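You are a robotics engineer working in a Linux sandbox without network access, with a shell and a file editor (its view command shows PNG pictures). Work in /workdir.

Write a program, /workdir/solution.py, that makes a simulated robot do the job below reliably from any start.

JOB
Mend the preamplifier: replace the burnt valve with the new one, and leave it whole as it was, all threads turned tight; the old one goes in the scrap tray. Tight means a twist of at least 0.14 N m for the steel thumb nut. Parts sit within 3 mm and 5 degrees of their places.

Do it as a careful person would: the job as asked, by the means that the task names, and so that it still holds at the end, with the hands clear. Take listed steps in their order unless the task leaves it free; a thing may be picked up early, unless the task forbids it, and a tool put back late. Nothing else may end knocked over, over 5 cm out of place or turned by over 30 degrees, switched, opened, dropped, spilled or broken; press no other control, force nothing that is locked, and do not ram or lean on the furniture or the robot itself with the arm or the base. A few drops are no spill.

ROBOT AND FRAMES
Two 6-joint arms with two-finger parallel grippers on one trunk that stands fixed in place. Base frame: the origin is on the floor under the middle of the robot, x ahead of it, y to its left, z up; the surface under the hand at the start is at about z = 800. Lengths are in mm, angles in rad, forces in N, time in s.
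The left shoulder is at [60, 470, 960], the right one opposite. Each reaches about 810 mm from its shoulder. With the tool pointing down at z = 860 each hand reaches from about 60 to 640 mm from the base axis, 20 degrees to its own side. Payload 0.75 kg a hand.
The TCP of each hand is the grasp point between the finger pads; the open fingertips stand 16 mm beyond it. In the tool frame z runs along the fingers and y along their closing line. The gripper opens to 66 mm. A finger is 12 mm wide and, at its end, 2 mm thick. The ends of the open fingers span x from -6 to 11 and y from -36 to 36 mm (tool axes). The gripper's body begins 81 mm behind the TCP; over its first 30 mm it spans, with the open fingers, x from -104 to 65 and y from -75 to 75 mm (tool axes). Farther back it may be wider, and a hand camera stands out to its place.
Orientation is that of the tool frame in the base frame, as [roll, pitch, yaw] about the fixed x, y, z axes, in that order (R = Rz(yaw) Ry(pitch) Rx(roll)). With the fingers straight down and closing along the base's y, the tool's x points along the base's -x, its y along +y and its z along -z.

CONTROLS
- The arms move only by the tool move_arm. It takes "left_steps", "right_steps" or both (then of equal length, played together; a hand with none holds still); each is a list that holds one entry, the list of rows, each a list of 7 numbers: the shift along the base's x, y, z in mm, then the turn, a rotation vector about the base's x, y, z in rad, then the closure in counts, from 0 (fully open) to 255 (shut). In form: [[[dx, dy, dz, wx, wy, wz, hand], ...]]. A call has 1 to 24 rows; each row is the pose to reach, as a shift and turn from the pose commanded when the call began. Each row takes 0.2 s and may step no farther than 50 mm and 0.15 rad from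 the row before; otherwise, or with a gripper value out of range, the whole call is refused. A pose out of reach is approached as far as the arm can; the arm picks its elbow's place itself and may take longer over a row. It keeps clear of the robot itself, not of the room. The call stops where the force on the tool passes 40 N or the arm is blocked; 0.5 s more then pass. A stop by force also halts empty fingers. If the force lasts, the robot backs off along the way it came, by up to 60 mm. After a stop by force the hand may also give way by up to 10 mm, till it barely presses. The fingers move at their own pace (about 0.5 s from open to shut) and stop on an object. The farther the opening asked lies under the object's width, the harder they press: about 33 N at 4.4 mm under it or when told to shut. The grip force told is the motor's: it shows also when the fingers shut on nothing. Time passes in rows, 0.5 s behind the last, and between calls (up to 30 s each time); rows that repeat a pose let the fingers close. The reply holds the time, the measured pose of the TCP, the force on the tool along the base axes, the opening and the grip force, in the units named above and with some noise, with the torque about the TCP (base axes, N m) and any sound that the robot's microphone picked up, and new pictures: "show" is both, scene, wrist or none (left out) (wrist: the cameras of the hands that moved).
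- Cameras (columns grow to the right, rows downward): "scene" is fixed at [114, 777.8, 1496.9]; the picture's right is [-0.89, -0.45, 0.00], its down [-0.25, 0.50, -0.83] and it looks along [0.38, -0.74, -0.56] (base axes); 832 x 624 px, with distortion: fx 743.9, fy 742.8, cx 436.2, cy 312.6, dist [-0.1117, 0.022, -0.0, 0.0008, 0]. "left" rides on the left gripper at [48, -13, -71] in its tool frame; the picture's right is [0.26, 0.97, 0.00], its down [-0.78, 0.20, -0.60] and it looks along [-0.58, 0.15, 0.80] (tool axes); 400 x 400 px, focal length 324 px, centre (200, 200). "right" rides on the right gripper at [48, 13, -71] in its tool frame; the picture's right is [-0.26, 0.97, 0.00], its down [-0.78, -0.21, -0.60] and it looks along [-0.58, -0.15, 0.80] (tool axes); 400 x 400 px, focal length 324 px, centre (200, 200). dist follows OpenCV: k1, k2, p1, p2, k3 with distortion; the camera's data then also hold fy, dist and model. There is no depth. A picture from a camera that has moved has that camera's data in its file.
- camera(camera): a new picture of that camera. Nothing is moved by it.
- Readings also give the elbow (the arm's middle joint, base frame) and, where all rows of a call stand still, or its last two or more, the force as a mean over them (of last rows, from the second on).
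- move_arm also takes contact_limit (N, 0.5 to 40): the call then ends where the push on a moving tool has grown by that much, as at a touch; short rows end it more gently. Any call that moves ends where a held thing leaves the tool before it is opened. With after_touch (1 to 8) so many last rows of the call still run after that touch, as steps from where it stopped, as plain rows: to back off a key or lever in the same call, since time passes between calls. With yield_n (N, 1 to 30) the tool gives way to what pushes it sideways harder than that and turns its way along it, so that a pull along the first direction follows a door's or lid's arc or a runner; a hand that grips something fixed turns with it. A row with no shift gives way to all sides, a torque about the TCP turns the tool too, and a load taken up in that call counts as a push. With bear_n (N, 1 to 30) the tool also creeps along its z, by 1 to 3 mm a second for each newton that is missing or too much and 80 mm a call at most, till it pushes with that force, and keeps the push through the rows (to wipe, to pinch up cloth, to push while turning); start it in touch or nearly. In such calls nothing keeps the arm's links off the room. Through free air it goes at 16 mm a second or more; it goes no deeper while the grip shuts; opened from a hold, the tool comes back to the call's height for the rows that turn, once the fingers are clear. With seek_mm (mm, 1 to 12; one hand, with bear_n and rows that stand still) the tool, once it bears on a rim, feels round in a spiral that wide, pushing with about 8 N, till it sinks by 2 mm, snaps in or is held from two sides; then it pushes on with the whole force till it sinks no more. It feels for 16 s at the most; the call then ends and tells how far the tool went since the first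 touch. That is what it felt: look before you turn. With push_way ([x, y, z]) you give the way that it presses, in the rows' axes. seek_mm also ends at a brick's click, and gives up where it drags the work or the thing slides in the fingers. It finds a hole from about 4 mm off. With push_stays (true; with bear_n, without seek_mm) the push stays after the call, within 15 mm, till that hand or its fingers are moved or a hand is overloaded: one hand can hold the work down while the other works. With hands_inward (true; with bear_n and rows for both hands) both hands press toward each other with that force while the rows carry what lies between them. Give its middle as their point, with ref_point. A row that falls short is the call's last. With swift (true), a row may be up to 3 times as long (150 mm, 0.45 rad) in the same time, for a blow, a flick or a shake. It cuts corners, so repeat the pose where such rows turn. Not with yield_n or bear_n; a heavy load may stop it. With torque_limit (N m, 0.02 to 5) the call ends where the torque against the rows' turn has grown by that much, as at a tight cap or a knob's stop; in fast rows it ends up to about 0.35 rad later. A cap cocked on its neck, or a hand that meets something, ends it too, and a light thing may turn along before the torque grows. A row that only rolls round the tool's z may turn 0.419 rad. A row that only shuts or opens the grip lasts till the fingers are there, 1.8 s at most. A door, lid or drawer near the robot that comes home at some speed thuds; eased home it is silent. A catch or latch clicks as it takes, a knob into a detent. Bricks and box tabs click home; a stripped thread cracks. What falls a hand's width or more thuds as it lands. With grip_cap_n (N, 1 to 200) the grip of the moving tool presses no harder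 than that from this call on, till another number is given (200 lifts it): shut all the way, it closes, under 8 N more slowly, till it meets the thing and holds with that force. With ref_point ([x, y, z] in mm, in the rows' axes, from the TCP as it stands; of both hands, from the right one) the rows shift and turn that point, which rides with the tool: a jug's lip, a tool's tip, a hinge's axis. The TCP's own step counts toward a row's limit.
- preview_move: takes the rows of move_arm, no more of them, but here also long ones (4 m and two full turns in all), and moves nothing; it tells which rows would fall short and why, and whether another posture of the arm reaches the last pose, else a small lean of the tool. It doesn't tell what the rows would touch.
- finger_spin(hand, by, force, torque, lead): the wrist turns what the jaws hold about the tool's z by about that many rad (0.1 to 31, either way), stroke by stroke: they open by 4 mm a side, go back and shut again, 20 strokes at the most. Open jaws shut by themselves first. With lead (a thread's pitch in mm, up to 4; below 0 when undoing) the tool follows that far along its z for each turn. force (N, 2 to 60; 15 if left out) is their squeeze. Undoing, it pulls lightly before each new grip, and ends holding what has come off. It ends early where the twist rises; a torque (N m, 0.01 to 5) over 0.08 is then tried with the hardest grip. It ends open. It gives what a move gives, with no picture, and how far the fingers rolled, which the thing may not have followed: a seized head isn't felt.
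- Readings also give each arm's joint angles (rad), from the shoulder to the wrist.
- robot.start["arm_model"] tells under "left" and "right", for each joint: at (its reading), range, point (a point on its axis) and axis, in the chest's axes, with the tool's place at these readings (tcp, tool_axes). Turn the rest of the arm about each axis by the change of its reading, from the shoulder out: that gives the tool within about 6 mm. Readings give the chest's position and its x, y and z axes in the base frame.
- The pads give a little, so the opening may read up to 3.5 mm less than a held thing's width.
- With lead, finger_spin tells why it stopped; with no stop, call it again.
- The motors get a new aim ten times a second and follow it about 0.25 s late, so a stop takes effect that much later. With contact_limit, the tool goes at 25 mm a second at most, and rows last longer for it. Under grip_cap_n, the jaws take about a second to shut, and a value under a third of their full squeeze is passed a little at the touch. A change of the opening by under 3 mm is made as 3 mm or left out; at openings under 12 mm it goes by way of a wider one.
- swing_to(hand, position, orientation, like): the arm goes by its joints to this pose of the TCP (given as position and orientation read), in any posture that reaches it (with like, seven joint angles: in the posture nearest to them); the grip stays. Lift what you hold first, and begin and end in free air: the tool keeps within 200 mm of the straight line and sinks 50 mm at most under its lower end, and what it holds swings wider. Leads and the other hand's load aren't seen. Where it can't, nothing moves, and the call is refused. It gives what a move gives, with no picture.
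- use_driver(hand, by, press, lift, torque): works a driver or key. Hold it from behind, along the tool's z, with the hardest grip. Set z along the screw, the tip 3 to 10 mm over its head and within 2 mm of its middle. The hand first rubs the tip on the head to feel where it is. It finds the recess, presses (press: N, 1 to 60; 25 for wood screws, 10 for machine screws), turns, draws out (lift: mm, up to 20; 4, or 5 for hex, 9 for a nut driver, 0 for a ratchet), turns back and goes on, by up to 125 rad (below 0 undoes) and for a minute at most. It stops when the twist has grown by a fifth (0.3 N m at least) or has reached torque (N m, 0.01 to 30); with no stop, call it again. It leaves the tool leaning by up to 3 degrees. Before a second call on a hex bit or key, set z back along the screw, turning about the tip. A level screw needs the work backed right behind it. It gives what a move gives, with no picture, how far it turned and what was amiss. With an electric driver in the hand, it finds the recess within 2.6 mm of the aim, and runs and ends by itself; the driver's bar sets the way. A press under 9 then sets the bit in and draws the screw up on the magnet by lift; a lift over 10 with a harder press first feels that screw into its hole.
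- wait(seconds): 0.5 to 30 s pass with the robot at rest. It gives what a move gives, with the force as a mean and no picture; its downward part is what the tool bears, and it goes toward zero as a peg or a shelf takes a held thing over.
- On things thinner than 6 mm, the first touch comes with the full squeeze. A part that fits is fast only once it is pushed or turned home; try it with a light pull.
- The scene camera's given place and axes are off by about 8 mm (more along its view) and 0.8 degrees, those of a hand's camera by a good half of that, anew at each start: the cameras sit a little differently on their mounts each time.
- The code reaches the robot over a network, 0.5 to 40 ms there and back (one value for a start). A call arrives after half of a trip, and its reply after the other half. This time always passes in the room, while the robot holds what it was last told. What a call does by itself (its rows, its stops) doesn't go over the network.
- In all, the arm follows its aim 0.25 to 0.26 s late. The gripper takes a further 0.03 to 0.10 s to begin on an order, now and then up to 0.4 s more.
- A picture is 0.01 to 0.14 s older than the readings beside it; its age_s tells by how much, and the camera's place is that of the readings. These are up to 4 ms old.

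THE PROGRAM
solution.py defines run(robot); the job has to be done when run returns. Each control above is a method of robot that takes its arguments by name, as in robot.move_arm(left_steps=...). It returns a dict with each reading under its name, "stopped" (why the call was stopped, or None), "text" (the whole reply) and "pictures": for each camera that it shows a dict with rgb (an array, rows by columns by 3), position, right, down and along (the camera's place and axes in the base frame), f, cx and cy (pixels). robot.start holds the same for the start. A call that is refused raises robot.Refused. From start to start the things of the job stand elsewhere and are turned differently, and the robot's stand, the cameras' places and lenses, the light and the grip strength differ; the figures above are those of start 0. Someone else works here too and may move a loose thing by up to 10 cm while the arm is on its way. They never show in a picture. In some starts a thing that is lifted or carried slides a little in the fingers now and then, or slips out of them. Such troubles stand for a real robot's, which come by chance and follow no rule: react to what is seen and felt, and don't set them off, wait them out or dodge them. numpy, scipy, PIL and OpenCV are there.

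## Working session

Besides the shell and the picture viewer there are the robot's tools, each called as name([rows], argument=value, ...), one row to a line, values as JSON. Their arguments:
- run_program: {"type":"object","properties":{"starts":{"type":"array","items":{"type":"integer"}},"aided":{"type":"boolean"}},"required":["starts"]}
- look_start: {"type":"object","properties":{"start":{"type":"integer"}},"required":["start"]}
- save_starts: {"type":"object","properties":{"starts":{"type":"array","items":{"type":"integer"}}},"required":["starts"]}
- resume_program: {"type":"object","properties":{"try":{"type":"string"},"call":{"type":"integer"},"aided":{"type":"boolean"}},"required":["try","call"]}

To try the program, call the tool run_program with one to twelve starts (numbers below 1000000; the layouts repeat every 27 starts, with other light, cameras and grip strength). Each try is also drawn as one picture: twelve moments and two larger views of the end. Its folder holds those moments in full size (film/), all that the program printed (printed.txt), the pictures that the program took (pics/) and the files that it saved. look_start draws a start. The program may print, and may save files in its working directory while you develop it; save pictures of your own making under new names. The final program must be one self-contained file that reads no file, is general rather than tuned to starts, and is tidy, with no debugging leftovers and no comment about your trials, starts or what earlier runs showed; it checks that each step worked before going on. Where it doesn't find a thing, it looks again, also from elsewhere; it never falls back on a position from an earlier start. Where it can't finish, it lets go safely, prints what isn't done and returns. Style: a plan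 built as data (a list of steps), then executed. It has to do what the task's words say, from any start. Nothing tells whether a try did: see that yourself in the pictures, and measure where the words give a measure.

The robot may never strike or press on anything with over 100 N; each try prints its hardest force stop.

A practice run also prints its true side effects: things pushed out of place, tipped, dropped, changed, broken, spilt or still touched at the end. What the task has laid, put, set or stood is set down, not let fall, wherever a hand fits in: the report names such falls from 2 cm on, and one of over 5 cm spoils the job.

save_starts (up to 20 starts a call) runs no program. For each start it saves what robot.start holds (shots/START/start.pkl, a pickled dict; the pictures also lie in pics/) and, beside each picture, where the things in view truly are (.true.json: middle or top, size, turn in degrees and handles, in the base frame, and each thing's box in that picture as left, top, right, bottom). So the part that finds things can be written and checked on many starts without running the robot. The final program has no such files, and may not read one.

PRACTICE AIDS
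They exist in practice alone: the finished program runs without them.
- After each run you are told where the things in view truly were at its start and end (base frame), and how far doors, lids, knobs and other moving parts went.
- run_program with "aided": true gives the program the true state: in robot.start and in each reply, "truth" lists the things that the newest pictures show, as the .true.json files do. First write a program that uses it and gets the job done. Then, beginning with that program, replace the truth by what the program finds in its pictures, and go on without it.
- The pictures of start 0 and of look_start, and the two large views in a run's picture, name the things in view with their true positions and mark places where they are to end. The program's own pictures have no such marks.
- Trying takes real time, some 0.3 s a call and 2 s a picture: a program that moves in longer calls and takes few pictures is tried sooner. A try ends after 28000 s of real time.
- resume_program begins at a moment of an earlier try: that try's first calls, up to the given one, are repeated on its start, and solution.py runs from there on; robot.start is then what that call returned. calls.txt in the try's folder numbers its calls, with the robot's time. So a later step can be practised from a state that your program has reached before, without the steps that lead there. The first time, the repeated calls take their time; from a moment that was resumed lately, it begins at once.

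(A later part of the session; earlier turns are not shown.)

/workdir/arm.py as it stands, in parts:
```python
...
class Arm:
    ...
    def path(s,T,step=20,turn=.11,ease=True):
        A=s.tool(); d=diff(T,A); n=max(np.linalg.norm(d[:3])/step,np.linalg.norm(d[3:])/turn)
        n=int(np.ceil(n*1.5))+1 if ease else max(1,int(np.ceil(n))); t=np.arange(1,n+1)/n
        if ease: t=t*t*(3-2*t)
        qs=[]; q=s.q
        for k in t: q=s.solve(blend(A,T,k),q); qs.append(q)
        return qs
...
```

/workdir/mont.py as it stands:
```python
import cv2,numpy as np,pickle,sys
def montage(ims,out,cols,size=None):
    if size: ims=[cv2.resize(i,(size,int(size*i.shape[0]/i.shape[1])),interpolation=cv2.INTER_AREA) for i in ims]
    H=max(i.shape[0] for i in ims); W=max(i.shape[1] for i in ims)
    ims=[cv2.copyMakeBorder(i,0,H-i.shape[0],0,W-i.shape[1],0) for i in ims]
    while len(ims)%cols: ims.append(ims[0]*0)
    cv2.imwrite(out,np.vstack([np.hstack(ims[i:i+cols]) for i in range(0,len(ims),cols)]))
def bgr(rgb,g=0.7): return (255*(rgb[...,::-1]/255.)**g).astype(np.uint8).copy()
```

View /workdir/mm.png

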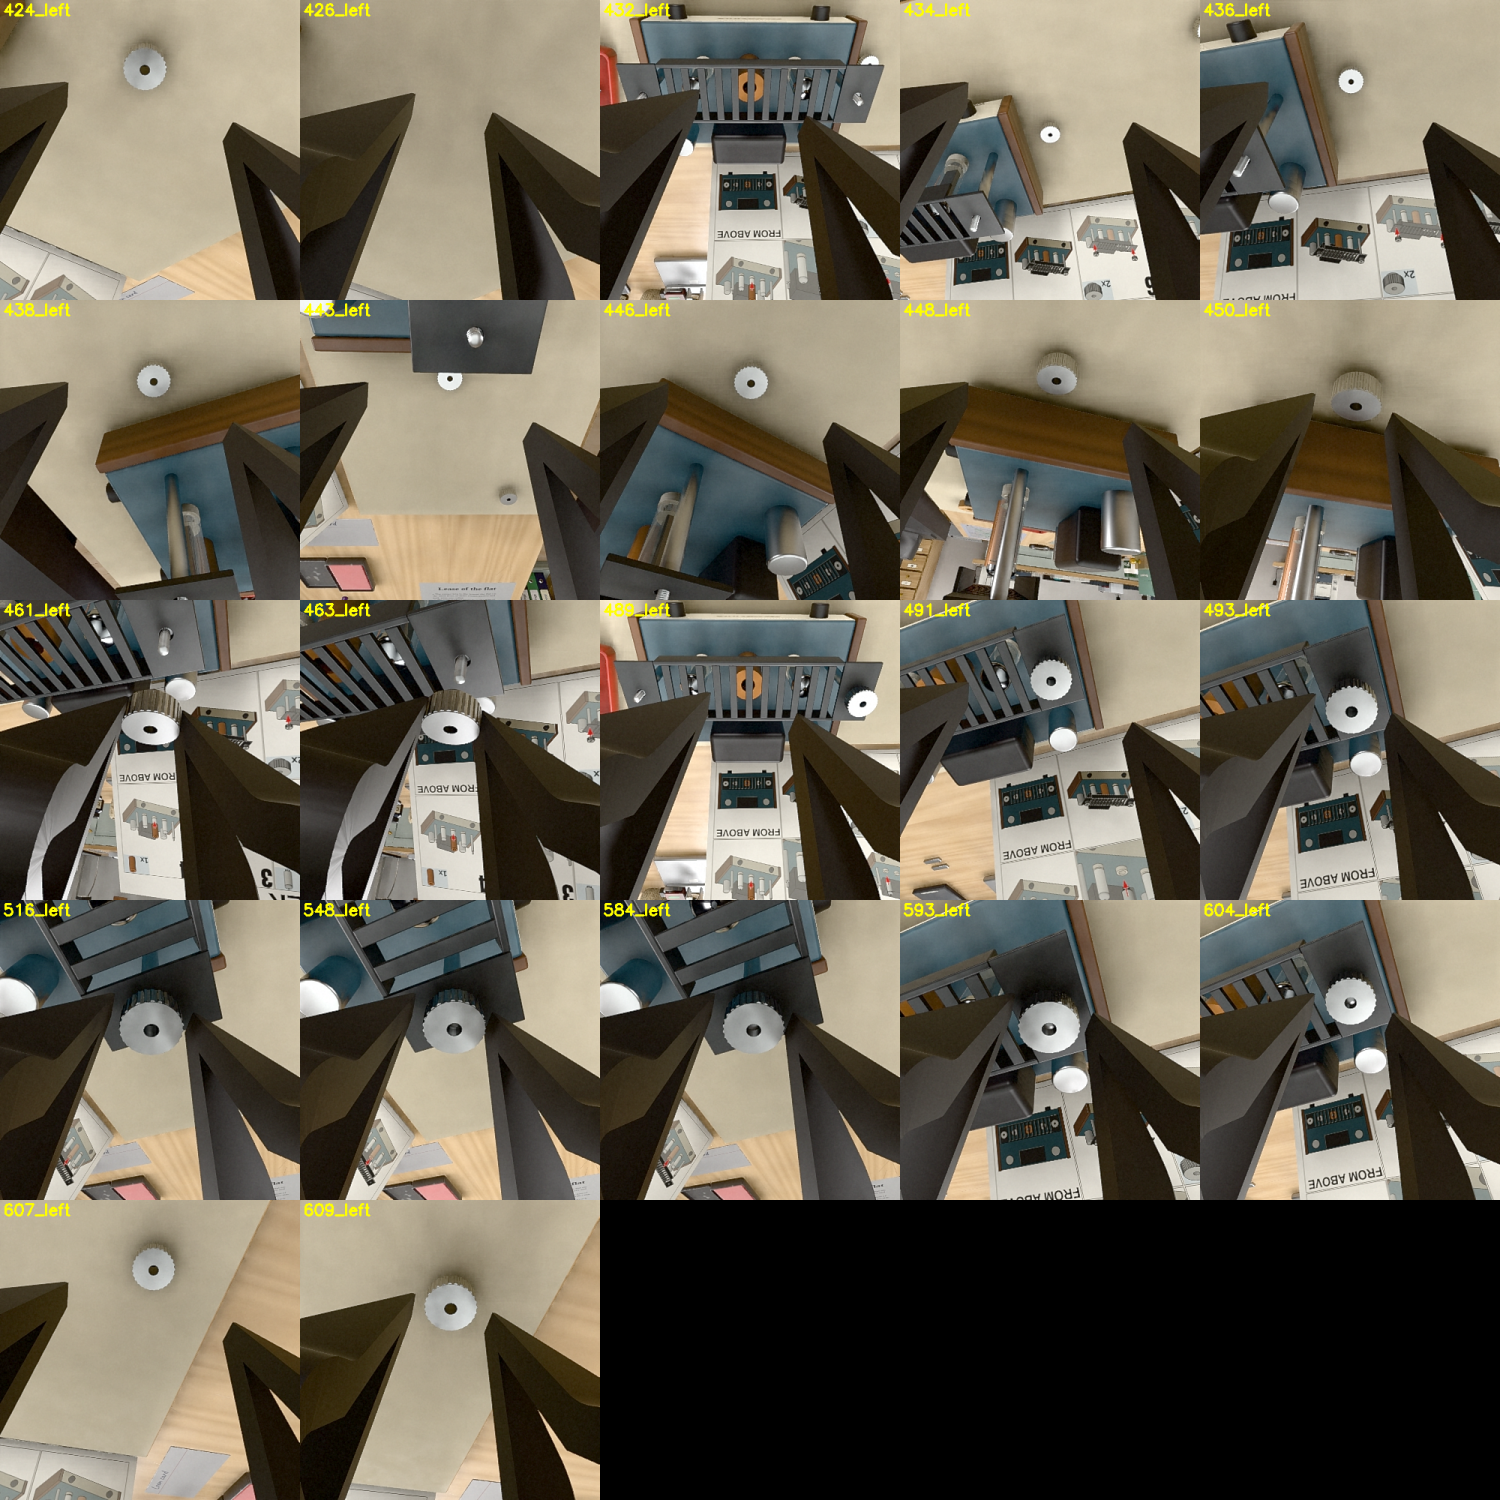

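run_program(starts=[412,413,414,415,416,417,418,419,420,421,422,423])

```text
start 412: the program ran to its end; ended at 1075 s after 723 calls; force stops 0; side effects: none; picture: runs/098_start412/film.png
truly, at the start (base frame, mm): valve guard middle [440.0, 165.0, 933.0], turned -90.0 degrees; tall valve middle [440.0, 215.0, 898.0], turned -90.0 degrees; tall valve middle [440.0, 115.0, 898.0], turned -90.0 degrees; new valve middle [360.0, -45.0, 846.0], turned 90.0 degrees; screening can middle [440.0, 165.0, 891.0], turned -90.0 degrees; steel thumb nut middle [440.0, 255.0, 949.0], turned -90.0 degrees; steel thumb nut middle [440.0, 75.0, 949.0], turned -90.0 degrees; scrap tray top [490.0, -55.0, 819.0], turned 90.0 degrees; scrap tray middle [490.0, -55.0, 828.0], turned 90.0 degrees; preamplifier chassis middle [464.0, 165.0, 884.0], turned -90.0 degrees; repair board middle [430.0, 195.0, 813.0], turned -90.0 degrees
truly, at the end (base frame, mm): valve guard middle [436.0, 161.0, 933.0], turned -86.0 degrees; tall valve middle [434.0, 210.0, 898.0], turned -86.0 degrees; tall valve middle [441.0, 111.0, 898.0], turned -86.0 degrees; new valve middle [438.0, 160.0, 889.0], turned 63.0 degrees; screening can middle [437.0, 161.0, 891.0], turned -89.0 degrees; steel thumb nut middle [431.0, 250.0, 949.0], turned -17.0 degrees; steel thumb nut middle [443.0, 71.0, 949.0], turned 33.0 degrees; burnt valve middle [490.0, -49.0, 829.0], turned 34.0 degrees; map sheet middle [400.0, -530.0, 800.0], its own corners [[505.0, -381.0, 800.0], [295.0, -381.0, 800.0], [295.0, -678.0, 800.0], [505.0, -678.0, 800.0]], 100% lying open; repair board middle [430.0, 195.0, 813.0], turned -90.0 degrees; preamplifier chassis middle [462.0, 162.0, 884.0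], turned -86.0 degrees
put_on right nut: the right nut is not where it was
The preamplifier is mended.

start 413: the program ran to its end; ended at 975 s after 653 calls; force stops 0; side effects: none; picture: runs/098_start413/film.png
truly, at the start (base frame, mm): valve guard middle [390.0, 215.0, 933.0], turned -90.0 degrees; tall valve middle [390.0, 265.0, 898.0], turned -90.0 degrees; tall valve middle [390.0, 165.0, 898.0], turned -90.0 degrees; new valve middle [310.0, 5.0, 846.0], turned 90.0 degrees; screening can middle [390.0, 215.0, 891.0], turned -90.0 degrees; steel thumb nut middle [390.0, 305.0, 949.0], turned -90.0 degrees; steel thumb nut middle [390.0, 125.0, 949.0], turned -90.0 degrees; scrap tray top [440.0, -5.0, 819.0], turned 90.0 degrees; preamplifier chassis middle [414.0, 215.0, 884.0], turned -90.0 degrees; map sheet middle [350.0, -480.0, 800.0], its own corners [[455.0, -331.0, 800.0], [245.0, -331.0, 800.0], [245.0, -628.0, 800.0], [455.0, -628.0, 800.0]], 100% lying open; repair board middle [380.0, 245.0, 813.0], turned -90.0 degrees; preamplifier leaflet middle [648.0, 356.0, 933.0], turned -95.0 degrees; magnifying glass middle [585.0, -565.0, 809.0], turned 177.0 degrees
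truly, at the end (base frame, mm): valve guard middle [390.0, 216.0, 933.0], turned -90.0 degrees; tall valve middle [390.0, 265.0, 898.0], turned -90.0 degrees; tall valve middle [390.0, 165.0, 898.0], turned -90.0 degrees; new valve middle [390.0, 215.0, 889.0], turned 91.0 degrees; screening can middle [390.0, 215.0, 891.0], turned -93.0 degrees; steel thumb nut middle [390.0, 305.0, 949.0], turned -30.0 degrees; steel thumb nut middle [390.0, 125.0, 949.0], turned -33.0 degrees; burnt valve middle [444.0, -21.0, 829.0], turned -154.0 degrees; scrap tray top [440.0, -5.0, 819.0], turned 90.0 degrees; map sheet middle [350.0, -480.0, 800.0], its own corners [[455.0, -331.0, 800.0], [245.0, -331.0, 800.0], [245.0, -628.0, 800.0], [455.0, -628.0, 800.0]], 100% lying open; preamplifier chassis middle [415.0, 215.0, 884.0], turned -90.0 degrees; repair board middle [380.0, 245.0, 813.0], turned -90.0 degrees; preamplifier leaflet middle [648.0, 356.0, 933.0], turned -95.0 degrees; magnifying glass middle [585.0, -565.0, 809.0], turned 177.0 degrees; box tag middle [600.0, -435.0, 800.0], turned -95.0 degrees
The preamplifier is mended.

start 414: the program ran to its end; ended at 934 s after 614 calls; force stops 0; side effects: none; picture: runs/098_start414/film.png
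truly, at the start (base frame, mm): valve guard middle [390.0, 215.0, 933.0], turned -90.0 degrees; tall valve middle [390.0, 265.0, 898.0], turned -90.0 degrees; new valve middle [310.0, 5.0, 846.0], turned 90.0 degrees; screening can middle [390.0, 215.0, 891.0], turned -90.0 degrees; steel thumb nut middle [390.0, 305.0, 949.0], turned -90.0 degrees; steel thumb nut middle [390.0, 125.0, 949.0], turned -90.0 degrees; burnt valve middle [390.0, 215.0, 889.0], turned -90.0 degrees; preamplifier chassis middle [414.0, 215.0, 884.0], turned -90.0 degrees; repair board middle [380.0, 245.0, 813.0], turned -90.0 degrees; map sheet middle [350.0, -480.0, 800.0], its own corners [[455.0, -331.0, 800.0], [245.0, -331.0, 800.0], [245.0, -628.0, 800.0], [455.0, -628.0, 800.0]], 100% lying open; preamplifier leaflet middle [644.0, 380.0, 933.0], turned -93.0 degrees; magnifying glass middle [585.0, -565.0, 809.0], turned 177.0 degrees
truly, at the end (base frame, mm): valve guard middle [382.0, 219.0, 933.0], turned -91.0 degrees; tall valve middle [384.0, 269.0, 898.0], turned -91.0 degrees; tall valve middle [381.0, 169.0, 898.0], turned -91.0 degrees; new valve middle [383.0, 219.0, 889.0], turned 89.0 degrees; screening can middle [382.0, 219.0, 891.0], turned -93.0 degrees; steel thumb nut middle [385.0, 309.0, 949.0], turned -13.0 degrees; steel thumb nut middle [380.0, 129.0, 949.0], turned -33.0 degrees; burnt valve middle [295.0, -83.0, 829.0], turned 154.0 degrees; map sheet middle [350.0, -480.0, 800.0], its own corners [[455.0, -331.0, 800.0], [245.0, -331.0, 800.0], [245.0, -628.0, 800.0], [455.0, -628.0, 800.0]], 100% lying open; preamplifier chassis middle [407.0, 218.0, 884.0], turned -91.0 degrees; repair board middle [380.0, 245.0, 813.0], turned -90.0 degrees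; preamplifier leaflet middle [644.0, 380.0, 933.0], turned -93.0 degrees; magnifying glass middle [585.0, -565.0, 809.0], turned 177.0 degrees; box tag middle [600.0, -435.0, 800.0], turned -95.0 degrees
The preamplifier is mended.

start 415: the program ran to its end; ended at 913 s after 621 calls; force stops 0; side effects: none; picture: runs/098_start415/film.png
truly, at the start (base frame, mm): valve guard middle [390.0, 115.0, 933.0], turned -90.0 degrees; tall valve middle [390.0, 165.0, 898.0], turned -90.0 degrees; tall valve middle [390.0, 65.0, 898.0], turned -90.0 degrees; new valve middle [310.0, -95.0, 846.0], turned 90.0 degrees; screening can middle [390.0, 115.0, 891.0], turned -90.0 degrees; steel thumb nut middle [390.0, 205.0, 949.0], turned -90.0 degrees; steel thumb nut middle [390.0, 25.0, 949.0], turned -90.0 degrees; burnt valve middle [390.0, 115.0, 889.0], turned -90.0 degrees; scrap tray top [440.0, -105.0, 819.0], turned 90.0 degrees; preamplifier chassis middle [414.0, 115.0, 884.0], turned -90.0 degrees; repair board middle [380.0, 145.0, 813.0], turned -90.0 degrees; scrap tray middle [440.0, -105.0, 828.0], turned 90.0 degrees; preamplifier leaflet middle [643.0, 260.0, 933.0], turned -89.0 degrees
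truly, at the end (base frame, mm): valve guard middle [388.0, 114.0, 933.0], turned -89.0 degrees; tall valve middle [388.0, 163.0, 898.0], turned -89.0 degrees; tall valve middle [390.0, 63.0, 898.0], turned -89.0 degrees; new valve middle [389.0, 113.0, 889.0], turned 60.0 degrees; screening can middle [389.0, 113.0, 891.0], turned -92.0 degrees; steel thumb nut middle [387.0, 203.0, 949.0], turned -30.0 degrees; steel thumb nut middle [390.0, 23.0, 949.0], turned -160.0 degrees; burnt valve middle [438.0, -119.0, 829.0], turned -121.0 degrees; scrap tray top [440.0, -105.0, 819.0], turned 90.0 degrees; map sheet middle [350.0, -580.0, 800.0], its own corners [[455.0, -431.0, 800.0], [245.0, -431.0, 800.0], [245.0, -728.0, 800.0], [455.0, -728.0, 800.0]], 100% lying open; box tag middle [600.0, -460.0, 800.0], turned -86.0 degrees; repair board middle [380.0, 145.0, 813.0], turned -90.0 degrees; loan card middle [580.0, 550.0, 801.0], turned -180.0 degrees; preamplifier chassis middle [413.0, 113.0, 884.0], turned -89.0 degrees; box tag middle [600.0, -535.0, 800.0], turned -95.0 degrees
The preamplifier is mended.

start 416: the program ran to its end; ended at 1060 s after 690 calls; force stops 0; side effects: none; picture: runs/098_start416/film.png
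truly, at the start (base frame, mm): valve guard middle [440.0, 115.0, 933.0], turned -90.0 degrees; tall valve middle [440.0, 165.0, 898.0], turned -90.0 degrees; tall valve middle [440.0, 65.0, 898.0], turned -90.0 degrees; new valve middle [360.0, -95.0, 846.0], turned 90.0 degrees; screening can middle [440.0, 115.0, 891.0], turned -90.0 degrees; steel thumb nut middle [440.0, 205.0, 949.0], turned -90.0 degrees; steel thumb nut middle [440.0, 25.0, 949.0], turned -90.0 degrees; burnt valve middle [440.0, 115.0, 889.0], turned -90.0 degrees; scrap tray top [450.0, -100.0, 819.0], turned -20.0 degrees; scrap tray middle [450.0, -100.0, 828.0], turned -20.0 degrees; preamplifier chassis middle [464.0, 115.0, 884.0], turned -90.0 degrees; repair board middle [430.0, 145.0, 813.0], turned -90.0 degrees
truly, at the end (base frame, mm): valve guard middle [440.0, 115.0, 933.0], turned -89.0 degrees; tall valve middle [440.0, 164.0, 898.0], turned -89.0 degrees; tall valve middle [441.0, 64.0, 898.0], turned -89.0 degrees; new valve middle [441.0, 114.0, 889.0], turned 122.0 degrees; screening can middle [441.0, 114.0, 891.0], turned -91.0 degrees; steel thumb nut middle [440.0, 204.0, 949.0], turned -8.0 degrees; steel thumb nut middle [442.0, 24.0, 949.0], turned 54.0 degrees; map sheet middle [400.0, -580.0, 800.0], its own corners [[505.0, -431.0, 800.0], [295.0, -431.0, 800.0], [295.0, -728.0, 800.0], [505.0, -728.0, 800.0]], 100% lying open
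put_on guard: the guard is not where it was
The preamplifier is mended.

start 417: the program ran to its end; ended at 1129 s after 763 calls; force stops 0; side effects: none; picture: runs/098_start417/film.png
truly, at the start (base frame, mm): valve guard middle [390.0, 115.0, 933.0], turned -90.0 degrees; tall valve middle [390.0, 165.0, 898.0], turned -90.0 degrees; tall valve middle [390.0, 65.0, 898.0], turned -90.0 degrees; new valve middle [310.0, -95.0, 846.0], turned 90.0 degrees; screening can middle [390.0, 115.0, 891.0], turned -90.0 degrees; steel thumb nut middle [390.0, 205.0, 949.0], turned -90.0 degrees; steel thumb nut middle [390.0, 25.0, 949.0], turned -90.0 degrees; scrap tray top [417.0, -103.0, 819.0], turned 114.0 degrees; preamplifier chassis middle [414.0, 115.0, 884.0], turned -90.0 degrees; scrap tray middle [417.0, -103.0, 828.0], turned 114.0 degrees; repair board middle [380.0, 145.0, 813.0], turned -90.0 degrees
truly, at the end (base frame, mm): valve guard middle [383.0, 120.0, 933.0], turned -90.0 degrees; tall valve middle [384.0, 169.0, 898.0], turned -90.0 degrees; tall valve middle [383.0, 69.0, 898.0], turned -90.0 degrees; new valve middle [383.0, 118.0, 889.0], turned 61.0 degrees; screening can middle [383.0, 119.0, 891.0], turned -91.0 degrees; steel thumb nut middle [384.0, 209.0, 949.0], turned -25.0 degrees; steel thumb nut middle [383.0, 29.0, 949.0], turned -130.0 degrees; burnt valve middle [409.0, -103.0, 829.0], turned -121.0 degrees; map sheet middle [350.0, -580.0, 800.0], its own corners [[455.0, -431.0, 800.0], [245.0, -431.0, 800.0], [245.0, -728.0, 800.0], [455.0, -728.0, 800.0]], 100% lying open; preamplifier leaflet middle [630.0, 280.0, 933.0], turned -90.0 degrees; box tag middle [600.0, -460.0, 800.0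], turned -86.0 degrees; preamplifier chassis middle [408.0, 119.0, 884.0], turned -90.0 degrees; repair board middle [380.0, 145.0, 813.0], turned -90.0 degrees; loan card middle [580.0, 550.0, 801.0], turned -180.0 degrees
put_on guard: the guard is not where it was
The preamplifier is mended.

start 418: the program ran to its end; ended at 1043 s after 702 calls; force stops 0; side effects: none; picture: runs/098_start418/film.png
truly, at the start (base frame, mm): valve guard middle [490.0, 165.0, 933.0], turned -90.0 degrees; tall valve middle [490.0, 215.0, 898.0], turned -90.0 degrees; tall valve middle [490.0, 115.0, 898.0], turned -90.0 degrees; new valve middle [410.0, -45.0, 846.0], turned 90.0 degrees; screening can middle [490.0, 165.0, 891.0], turned -90.0 degrees; steel thumb nut middle [490.0, 255.0, 949.0], turned -90.0 degrees; steel thumb nut middle [490.0, 75.0, 949.0], turned -90.0 degrees; scrap tray top [504.0, -68.0, 819.0], turned 81.0 degrees; preamplifier chassis middle [514.0, 165.0, 884.0], turned -90.0 degrees; repair board middle [480.0, 195.0, 813.0], turned -90.0 degrees; scrap tray middle [504.0, -68.0, 828.0], turned 81.0 degrees
truly, at the end (base frame, mm): valve guard middle [482.0, 168.0, 933.0], turned -92.0 degrees; tall valve middle [484.0, 217.0, 898.0], turned -92.0 degrees; tall valve middle [481.0, 117.0, 898.0], turned -92.0 degrees; new valve middle [483.0, 167.0, 889.0], turned 59.0 degrees; screening can middle [483.0, 167.0, 891.0], turned -92.0 degrees; steel thumb nut middle [486.0, 257.0, 949.0], turned -13.0 degrees; steel thumb nut middle [480.0, 77.0, 949.0], turned -74.0 degrees; burnt valve middle [501.0, -58.0, 829.0], turned 15.0 degrees; scrap tray top [504.0, -68.0, 819.0], turned 81.0 degrees; map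 sheet middle [450.0, -530.0, 800.0], its own corners [[555.0, -381.0, 800.0], [345.0, -381.0, 800.0], [345.0, -678.0, 800.0], [555.0, -678.0, 800.0]], 100% lying open; repair board middle [480.0, 195.0, 813.0], turned -90.0 degrees
put_on guard: the guard catches on the way down
The preamplifier is mended.

start 419: the program ran to its end; ended at 985 s after 689 calls; force stops 0; side effects: none; picture: runs/098_start419/film.png
truly, at the start (base frame, mm): valve guard middle [440.0, 165.0, 933.0], turned -90.0 degrees; tall valve middle [440.0, 215.0, 898.0], turned -90.0 degrees; tall valve middle [440.0, 115.0, 898.0], turned -90.0 degrees; new valve middle [360.0, -45.0, 846.0], turned 90.0 degrees; screening can middle [440.0, 165.0, 891.0], turned -90.0 degrees; steel thumb nut middle [440.0, 255.0, 949.0], turned -90.0 degrees; steel thumb nut middle [440.0, 75.0, 949.0], turned -90.0 degrees; burnt valve middle [440.0, 165.0, 889.0], turned -90.0 degrees; scrap tray top [490.0, -55.0, 819.0], turned 90.0 degrees; preamplifier chassis middle [464.0, 165.0, 884.0], turned -90.0 degrees; repair board middle [430.0, 195.0, 813.0], turned -90.0 degrees; scrap tray middle [490.0, -55.0, 828.0], turned 90.0 degrees; preamplifier leaflet middle [684.0, 336.0, 933.0], turned -90.0 degrees
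truly, at the end (base frame, mm): valve guard middle [443.0, 163.0, 933.0], turned -90.0 degrees; tall valve middle [443.0, 212.0, 898.0], turned -90.0 degrees; tall valve middle [444.0, 112.0, 898.0], turned -90.0 degrees; new valve middle [444.0, 163.0, 889.0], turned 76.0 degrees; screening can middle [443.0, 162.0, 891.0], turned -91.0 degrees; steel thumb nut middle [443.0, 252.0, 949.0], turned -32.0 degrees; steel thumb nut middle [444.0, 72.0, 949.0], turned -33.0 degrees; burnt valve middle [492.0, -65.0, 829.0], turned 25.0 degrees; scrap tray top [490.0, -55.0, 819.0], turned 90.0 degrees; map sheet middle [400.0, -530.0, 800.0], its own corners [[505.0, -381.0, 800.0], [295.0, -381.0, 800.0], [295.0, -678.0, 800.0], [505.0, -678.0, 800.0]], 100% lying open; repair board middle [430.0, 195.0, 813.0], turned -90.0 degrees; preamplifier chassis middle [468.0, 163.0, 884.0], turned -90.0 degrees
The preamplifier is mended.

start 420: the program ran to its end; ended at 913 s after 615 calls; force stops 0; side effects: none; picture: runs/098_start420/film.png
truly, at the start (base frame, mm): valve guard middle [390.0, 65.0, 933.0], turned -90.0 degrees; tall valve middle [390.0, 115.0, 898.0], turned -90.0 degrees; tall valve middle [390.0, 15.0, 898.0], turned -90.0 degrees; new valve middle [310.0, -145.0, 846.0], turned 90.0 degrees; screening can middle [390.0, 65.0, 891.0], turned -90.0 degrees; steel thumb nut middle [390.0, 155.0, 949.0], turned -90.0 degrees; steel thumb nut middle [390.0, -25.0, 949.0], turned -90.0 degrees; scrap tray top [440.0, -155.0, 819.0], turned 90.0 degrees; preamplifier chassis middle [414.0, 65.0, 884.0], turned -90.0 degrees; repair board middle [380.0, 95.0, 813.0], turned -90.0 degrees; scrap tray middle [440.0,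 -155.0, 828.0], turned 90.0 degrees; preamplifier leaflet middle [630.0, 230.0, 933.0], turned -90.0 degrees
truly, at the end (base frame, mm): valve guard middle [389.0, 65.0, 933.0], turned -89.0 degrees; tall valve middle [389.0, 114.0, 898.0], turned -89.0 degrees; tall valve middle [391.0, 14.0, 898.0], turned -89.0 degrees; new valve middle [390.0, 64.0, 889.0], turned 89.0 degrees; screening can middle [390.0, 64.0, 891.0], turned -91.0 degrees; steel thumb nut middle [388.0, 154.0, 949.0], turned -50.0 degrees; steel thumb nut middle [392.0, -26.0, 949.0], turned 19.0 degrees; burnt valve middle [440.0, -149.0, 829.0], turned 78.0 degrees; map sheet middle [350.0, -630.0, 800.0], its own corners [[455.0, -481.0, 800.0], [245.0, -481.0, 800.0], [245.0, -778.0, 800.0], [455.0, -778.0, 800.0]], 100% lying open; loan card middle [580.0, 500.0, 801.0], turned -180.0 degrees; scrap tray middle [440.0, -155.0, 828.0], turned 90.0 degrees; box tag middle [600.0, -510.0, 800.0], turned -86.0 degrees; booklet middle [600.0, -360.0, 803.0], turned -97.0 degrees; booklet middle [600.0, -360.0, 801.0], turned -86.0 degrees
The preamplifier is mended.

start 421: the program ran to its end; ended at 1072 s after 754 calls; force stops 0; side effects: none; picture: runs/098_start421/film.png
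truly, at the start (base frame, mm): valve guard middle [390.0, 65.0, 933.0], turned -90.0 degrees; tall valve middle [390.0, 115.0, 898.0], turned -90.0 degrees; tall valve middle [390.0, 15.0, 898.0], turned -90.0 degrees; new valve middle [310.0, -145.0, 846.0], turned 90.0 degrees; screening can middle [390.0, 65.0, 891.0], turned -90.0 degrees; steel thumb nut middle [390.0, 155.0, 949.0], turned -90.0 degrees; steel thumb nut middle [390.0, -25.0, 949.0], turned -90.0 degrees; burnt valve middle [390.0, 65.0, 889.0], turned -90.0 degrees; scrap tray top [301.0, -225.0, 819.0], turned -88.0 degrees; scrap tray middle [301.0, -225.0, 828.0], turned -88.0 degrees; preamplifier chassis middle [414.0, 65.0, 884.0], turned -90.0 degrees; repair board middle [380.0, 95.0, 813.0], turned -90.0 degrees; preamplifier leaflet middle [630.0, 230.0, 933.0], turned -90.0 degrees
truly, at the end (base frame, mm): valve guard middle [386.0, 56.0, 933.0], turned -94.0 degrees; tall valve middle [390.0, 105.0, 898.0], turned -94.0 degrees; tall valve middle [384.0, 5.0, 898.0], turned -94.0 degrees; new valve middle [387.0, 55.0, 889.0], turned 66.0 degrees; screening can middle [387.0, 55.0, 891.0], turned -95.0 degrees; steel thumb nut middle [393.0, 145.0, 949.0], turned -52.0 degrees; steel thumb nut middle [381.0, -35.0, 949.0], turned -42.0 degrees; burnt valve middle [294.0, -226.0, 829.0], turned 121.0 degrees; scrap tray top [301.0, -225.0, 819.0], turned -88.0 degrees; scrap tray middle [301.0, -225.0, 828.0], turned -88.0 degrees; map sheet middle [350.0, -630.0, 800.0], its own corners [[455.0, -481.0, 800.0], [245.0, -481.0, 800.0], [245.0, -778.0, 800.0], [455.0, -778.0, 800.0]], 100% lying open; loan card middle [580.0, 500.0, 801.0], turned -180.0 degrees; booklet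 middle [600.0, -360.0, 803.0], turned -97.0 degrees; box tag middle [600.0, -510.0, 800.0], turned -86.0 degrees; booklet middle [600.0, -360.0, 801.0], turned -86.0 degrees
The preamplifier is mended.

start 422: the program ran to its end; ended at 1016 s after 695 calls; force stops 0; side effects: none; picture: runs/098_start422/film.png
truly, at the start (base frame, mm): valve guard middle [490.0, 165.0, 933.0], turned -90.0 degrees; tall valve middle [490.0, 215.0, 898.0], turned -90.0 degrees; tall valve middle [490.0, 115.0, 898.0], turned -90.0 degrees; new valve middle [410.0, -45.0, 846.0], turned 90.0 degrees; screening can middle [490.0, 165.0, 891.0], turned -90.0 degrees; steel thumb nut middle [490.0, 255.0, 949.0], turned -90.0 degrees; steel thumb nut middle [490.0, 75.0, 949.0], turned -90.0 degrees; scrap tray top [514.0, -39.0, 819.0], turned -77.0 degrees; scrap tray middle [514.0, -39.0, 828.0], turned -77.0 degrees; preamplifier chassis middle [514.0, 165.0, 884.0], turned -90.0 degrees; repair board middle [480.0, 195.0, 813.0], turned -90.0 degrees
truly, at the end (base frame, mm): valve guard middle [492.0, 166.0, 933.0], turned -90.0 degrees; tall valve middle [493.0, 215.0, 898.0], turned -90.0 degrees; tall valve middle [493.0, 115.0, 898.0], turned -90.0 degrees; new valve middle [493.0, 165.0, 889.0], turned 61.0 degrees; screening can middle [493.0, 165.0, 891.0], turned -92.0 degrees; steel thumb nut middle [493.0, 255.0, 949.0], turned -12.0 degrees; steel thumb nut middle [493.0, 75.0, 949.0], turned 27.0 degrees; burnt valve middle [513.0, -40.0, 829.0], turned 15.0 degrees; scrap tray top [514.0, -39.0, 819.0], turned -77.0 degrees; map sheet middle [450.0, -530.0, 800.0], its own corners [[555.0, -381.0, 800.0], [345.0, -381.0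, 800.0], [345.0, -678.0, 800.0], [555.0, -678.0, 800.0]], 100% lying open; repair board middle [480.0, 195.0, 813.0], turned -90.0 degrees
put_on right nut: the right nut has been moved
The preamplifier is mended.

start 423: the program ran to its end; ended at 1003 s after 696 calls; force stops 0; side effects: none; picture: runs/098_start423/film.png
truly, at the start (base frame, mm): valve guard middle [390.0, 15.0, 933.0], turned -90.0 degrees; tall valve middle [390.0, 65.0, 898.0], turned -90.0 degrees; tall valve middle [390.0, -35.0, 898.0], turned -90.0 degrees; new valve middle [310.0, -195.0, 846.0], turned 90.0 degrees; screening can middle [390.0, 15.0, 891.0], turned -90.0 degrees; steel thumb nut middle [390.0, 105.0, 949.0], turned -90.0 degrees; steel thumb nut middle [390.0, -75.0, 949.0], turned -90.0 degrees; scrap tray top [413.0, -198.0, 819.0], turned 71.0 degrees; preamplifier chassis middle [414.0, 15.0, 884.0], turned -90.0 degrees; repair board middle [380.0, 45.0, 813.0], turned -90.0 degrees; scrap tray middle [413.0, -198.0, 828.0], turned 71.0 degrees; preamplifier leaflet middle [644.0, 172.0, 933.0], turned -89.0 degrees
truly, at the end (base frame, mm): valve guard middle [391.0, 14.0, 933.0], turned -91.0 degrees; tall valve middle [393.0, 64.0, 898.0], turned -91.0 degrees; tall valve middle [391.0, -36.0, 898.0], turned -91.0 degrees; new valve middle [392.0, 13.0, 889.0], turned 119.0 degrees; screening can middle [392.0, 14.0, 891.0], turned -91.0 degrees; steel thumb nut middle [393.0, 104.0, 949.0], turned 165.0 degrees; steel thumb nut middle [390.0, -76.0, 949.0], turned 138.0 degrees; burnt valve middle [418.0, -193.0, 829.0], turned 109.0 degrees; scrap tray top [413.0, -198.0, 819.0], turned 71.0 degrees; scrap tray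 middle [413.0, -198.0, 828.0], turned 71.0 degrees; map sheet middle [350.0, -680.0, 800.0], its own corners [[455.0, -531.0, 800.0], [245.0, -531.0, 800.0], [245.0, -828.0, 800.0], [455.0, -828.0, 800.0]], 100% lying open; loan card middle [580.0, 450.0, 801.0], turned -180.0 degrees; booklet middle [600.0, -410.0, 803.0], turned -97.0 degrees; booklet middle [600.0, -410.0, 801.0], turned -86.0 degrees
The preamplifier is mended.
```

```bash
cd /workdir && cat > m098.py <<'E'
import glob,os,cv2
from mont import montage
ims=[]
for s in range(412,424):
    for cam in ('left','right'):
        f=sorted(glob.glob(f'runs/098_start{s}/pics/*_{cam}.png'),key=lambda p:int(os.path.basename(p).split('_')[0]))[-1]
        im=cv2.imread(f)[:230]; im=(255*(im/255.)**0.75).astype('uint8'); cv2.putText(im,str(s),(4,222),0,0.7,(0,255,255),2); ims.append(im)
montage(ims,'m098.png',4)
E
python3 m098.py; cat undo_test.py; for s in 412 413 414 415 416 417 418 419 420 421 422 423; do echo $s $(tail -1 runs/098_start$s/calls.txt); done
```

```text
"""Dev: measure how hard the nuts are to undo."""
import numpy as np, mend as M
class R:
    def __init__(s,r):
        s.r=r; s.Refused=r.Refused
        a=r.camera(camera='left'); b=r.camera(camera='right'); w=r.wait(seconds=0.5)
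        s.start={**r.start,**a,**b,**w,'pictures':{**a['pictures'],**b['pictures']}}
        s.start.setdefault('chest position',[0.1,0,959.9])
    def __getattr__(s,k): return getattr(s.r,k)
def run(robot):
    job=M.Job(R(robot))
    job.things['burnt valve'].state='scrapped'
    job.left.go(job.left.base@M.upright(290,200,1110)@M.DOWNWARD)
    assert job.attempt('find_work','amplifier')
    for name in ('left nut','right nut'):
        nut=job.things[name]
        arm,hold=job.choose_grip(nut,[nut.place])
        job.take(arm,nut,hold); job.regrip(arm,nut,hold,0,True)
        arm.move([arm.slack_aim()+arm.pulling(-3)],0)
        out=[]
        for step in [0.004]*16+[0.02]*8+[0.08]*8:
            arm.roll(step,0); out.append((arm.joints[5]*arm.sign,-arm.twist()))
        out=np.array(out); out[:,0]-=out[0,0]
        print(name,' '.join(f'{q:.2f}:{t:.2f}' for q,t in out))
        sm=np.convolve(out[:,1],np.ones(3)/3,'valid')
        print('  peak',round(sm.max(),3),'free',round(out[-4:,1].mean(),3),'net',round(sm.max()-out[-4:,1].mean(),3))
        job.release(arm,nut,nut.seat,'mounted')
412 723 1075.0 s move_arm
413 653 975.1 s move_arm
414 614 934.3 s move_arm
415 621 913.3 s move_arm
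416 690 1059.5 s move_arm
417 763 1128.8 s move_arm
418 702 1042.9 s move_arm
419 689 985.0 s move_arm
420 615 912.8 s move_arm
421 754 1072.1 s move_arm
422 695 1016.1 s move_arm
423 696 1002.7 s move_arm
```

View /workdir/m098.png

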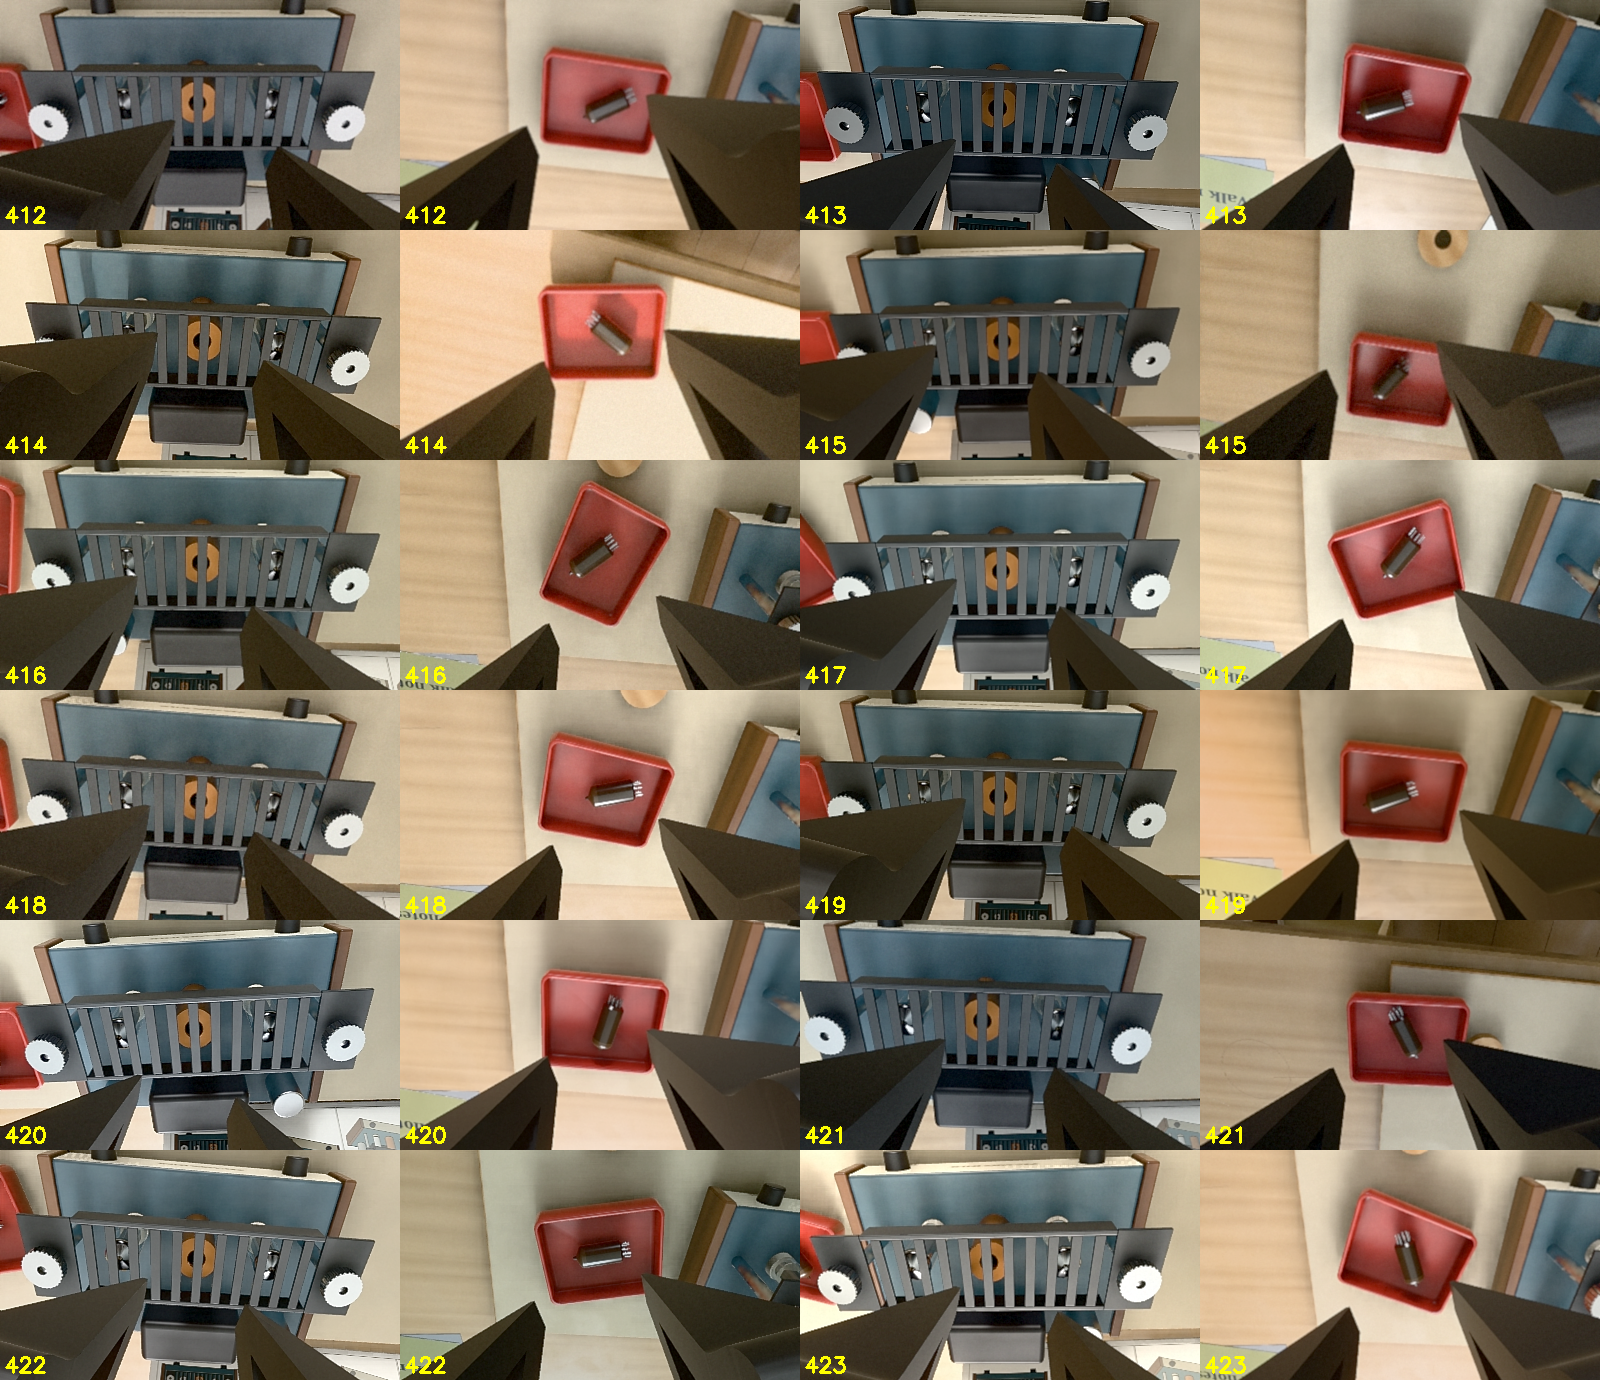

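```bash
cd /workdir && cp mend.py final_098.py && cp -r src src_098 && cat > solution.py <<'E'
import sys; sys.path.insert(0,'/workdir')
def run(robot):
    import undo_test
    undo_test.run(robot)
E
sed -i "s/^        print(name,' '.join(f'{q:.2f}:{t:.2f}' for q,t in out))/        open('undo.txt','a').write(name+' '+' '.join(f'{q:.2f}:{t:.2f}' for q,t in out)+'\\\\n')/; s/print('  peak'/print(name,'peak'/" undo_test.py && python3 -m py_compile undo_test.py && tail -5 undo_test.py
```

```text
        out=np.array(out); out[:,0]-=out[0,0]
        open('undo.txt','a').write(name+' '+' '.join(f'{q:.2f}:{t:.2f}' for q,t in out)+'\n')
        sm=np.convolve(out[:,1],np.ones(3)/3,'valid')
        print(name,'peak',round(sm.max(),3),'free',round(out[-4:,1].mean(),3),'net',round(sm.max()-out[-4:,1].mean(),3))
        job.release(arm,nut,nut.seat,'mounted')
```

resume_program(try="098_start412", call=723)

```text
start 412: the program ran to its end; ended at 1218 s after 132 calls; force stops 0; side effects: none; picture: runs/099_start412/film.png
truly, at the start (base frame, mm): valve guard middle [440.0, 165.0, 933.0], turned -90.0 degrees; tall valve middle [440.0, 215.0, 898.0], turned -90.0 degrees; tall valve middle [440.0, 115.0, 898.0], turned -90.0 degrees; new valve middle [360.0, -45.0, 846.0], turned 90.0 degrees; screening can middle [440.0, 165.0, 891.0], turned -90.0 degrees; steel thumb nut middle [440.0, 255.0, 949.0], turned -90.0 degrees; steel thumb nut middle [440.0, 75.0, 949.0], turned -90.0 degrees; scrap tray top [490.0, -55.0, 819.0], turned 90.0 degrees; scrap tray middle [490.0, -55.0, 828.0], turned 90.0 degrees; preamplifier chassis middle [464.0, 165.0, 884.0], turned -90.0 degrees; repair board middle [430.0, 195.0, 813.0], turned -90.0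 degrees
truly, at the end (base frame, mm): valve guard middle [437.0, 161.0, 933.0], turned -86.0 degrees; tall valve middle [434.0, 210.0, 898.0], turned -86.0 degrees; tall valve middle [441.0, 111.0, 898.0], turned -86.0 degrees; screening can middle [437.0, 160.0, 891.0], turned -89.0 degrees; steel thumb nut middle [431.0, 250.0, 949.0], turned 34.0 degrees; steel thumb nut middle [443.0, 71.0, 949.0], turned 70.0 degrees; preamplifier chassis middle [462.0, 162.0, 884.0], turned -86.0 degrees; scrap tray middle [490.0, -55.0, 828.0], turned 90.0 degrees; repair board middle [430.0, 195.0, 813.0], turned -90.0 degrees; map sheet middle [400.0, -530.0, 800.0], its own corners [[505.0, -381.0, 800.0], [295.0, -381.0, 800.0], [295.0, -678.0, 800.0], [505.0, -678.0, 800.0]], 100% lying open; preamplifier leaflet middle [680.0, 330.0, 933.0], turned -90.0 degrees; booklet middle [650.0, -260.0, 803.0], turned -97.0 degrees; booklet middle [650.0, -260.0, 801.0], turned -86.0 degrees
left nut peak 0.243 free 0.051 net 0.192
right nut peak 0.18 free 0.077 net 0.102
```

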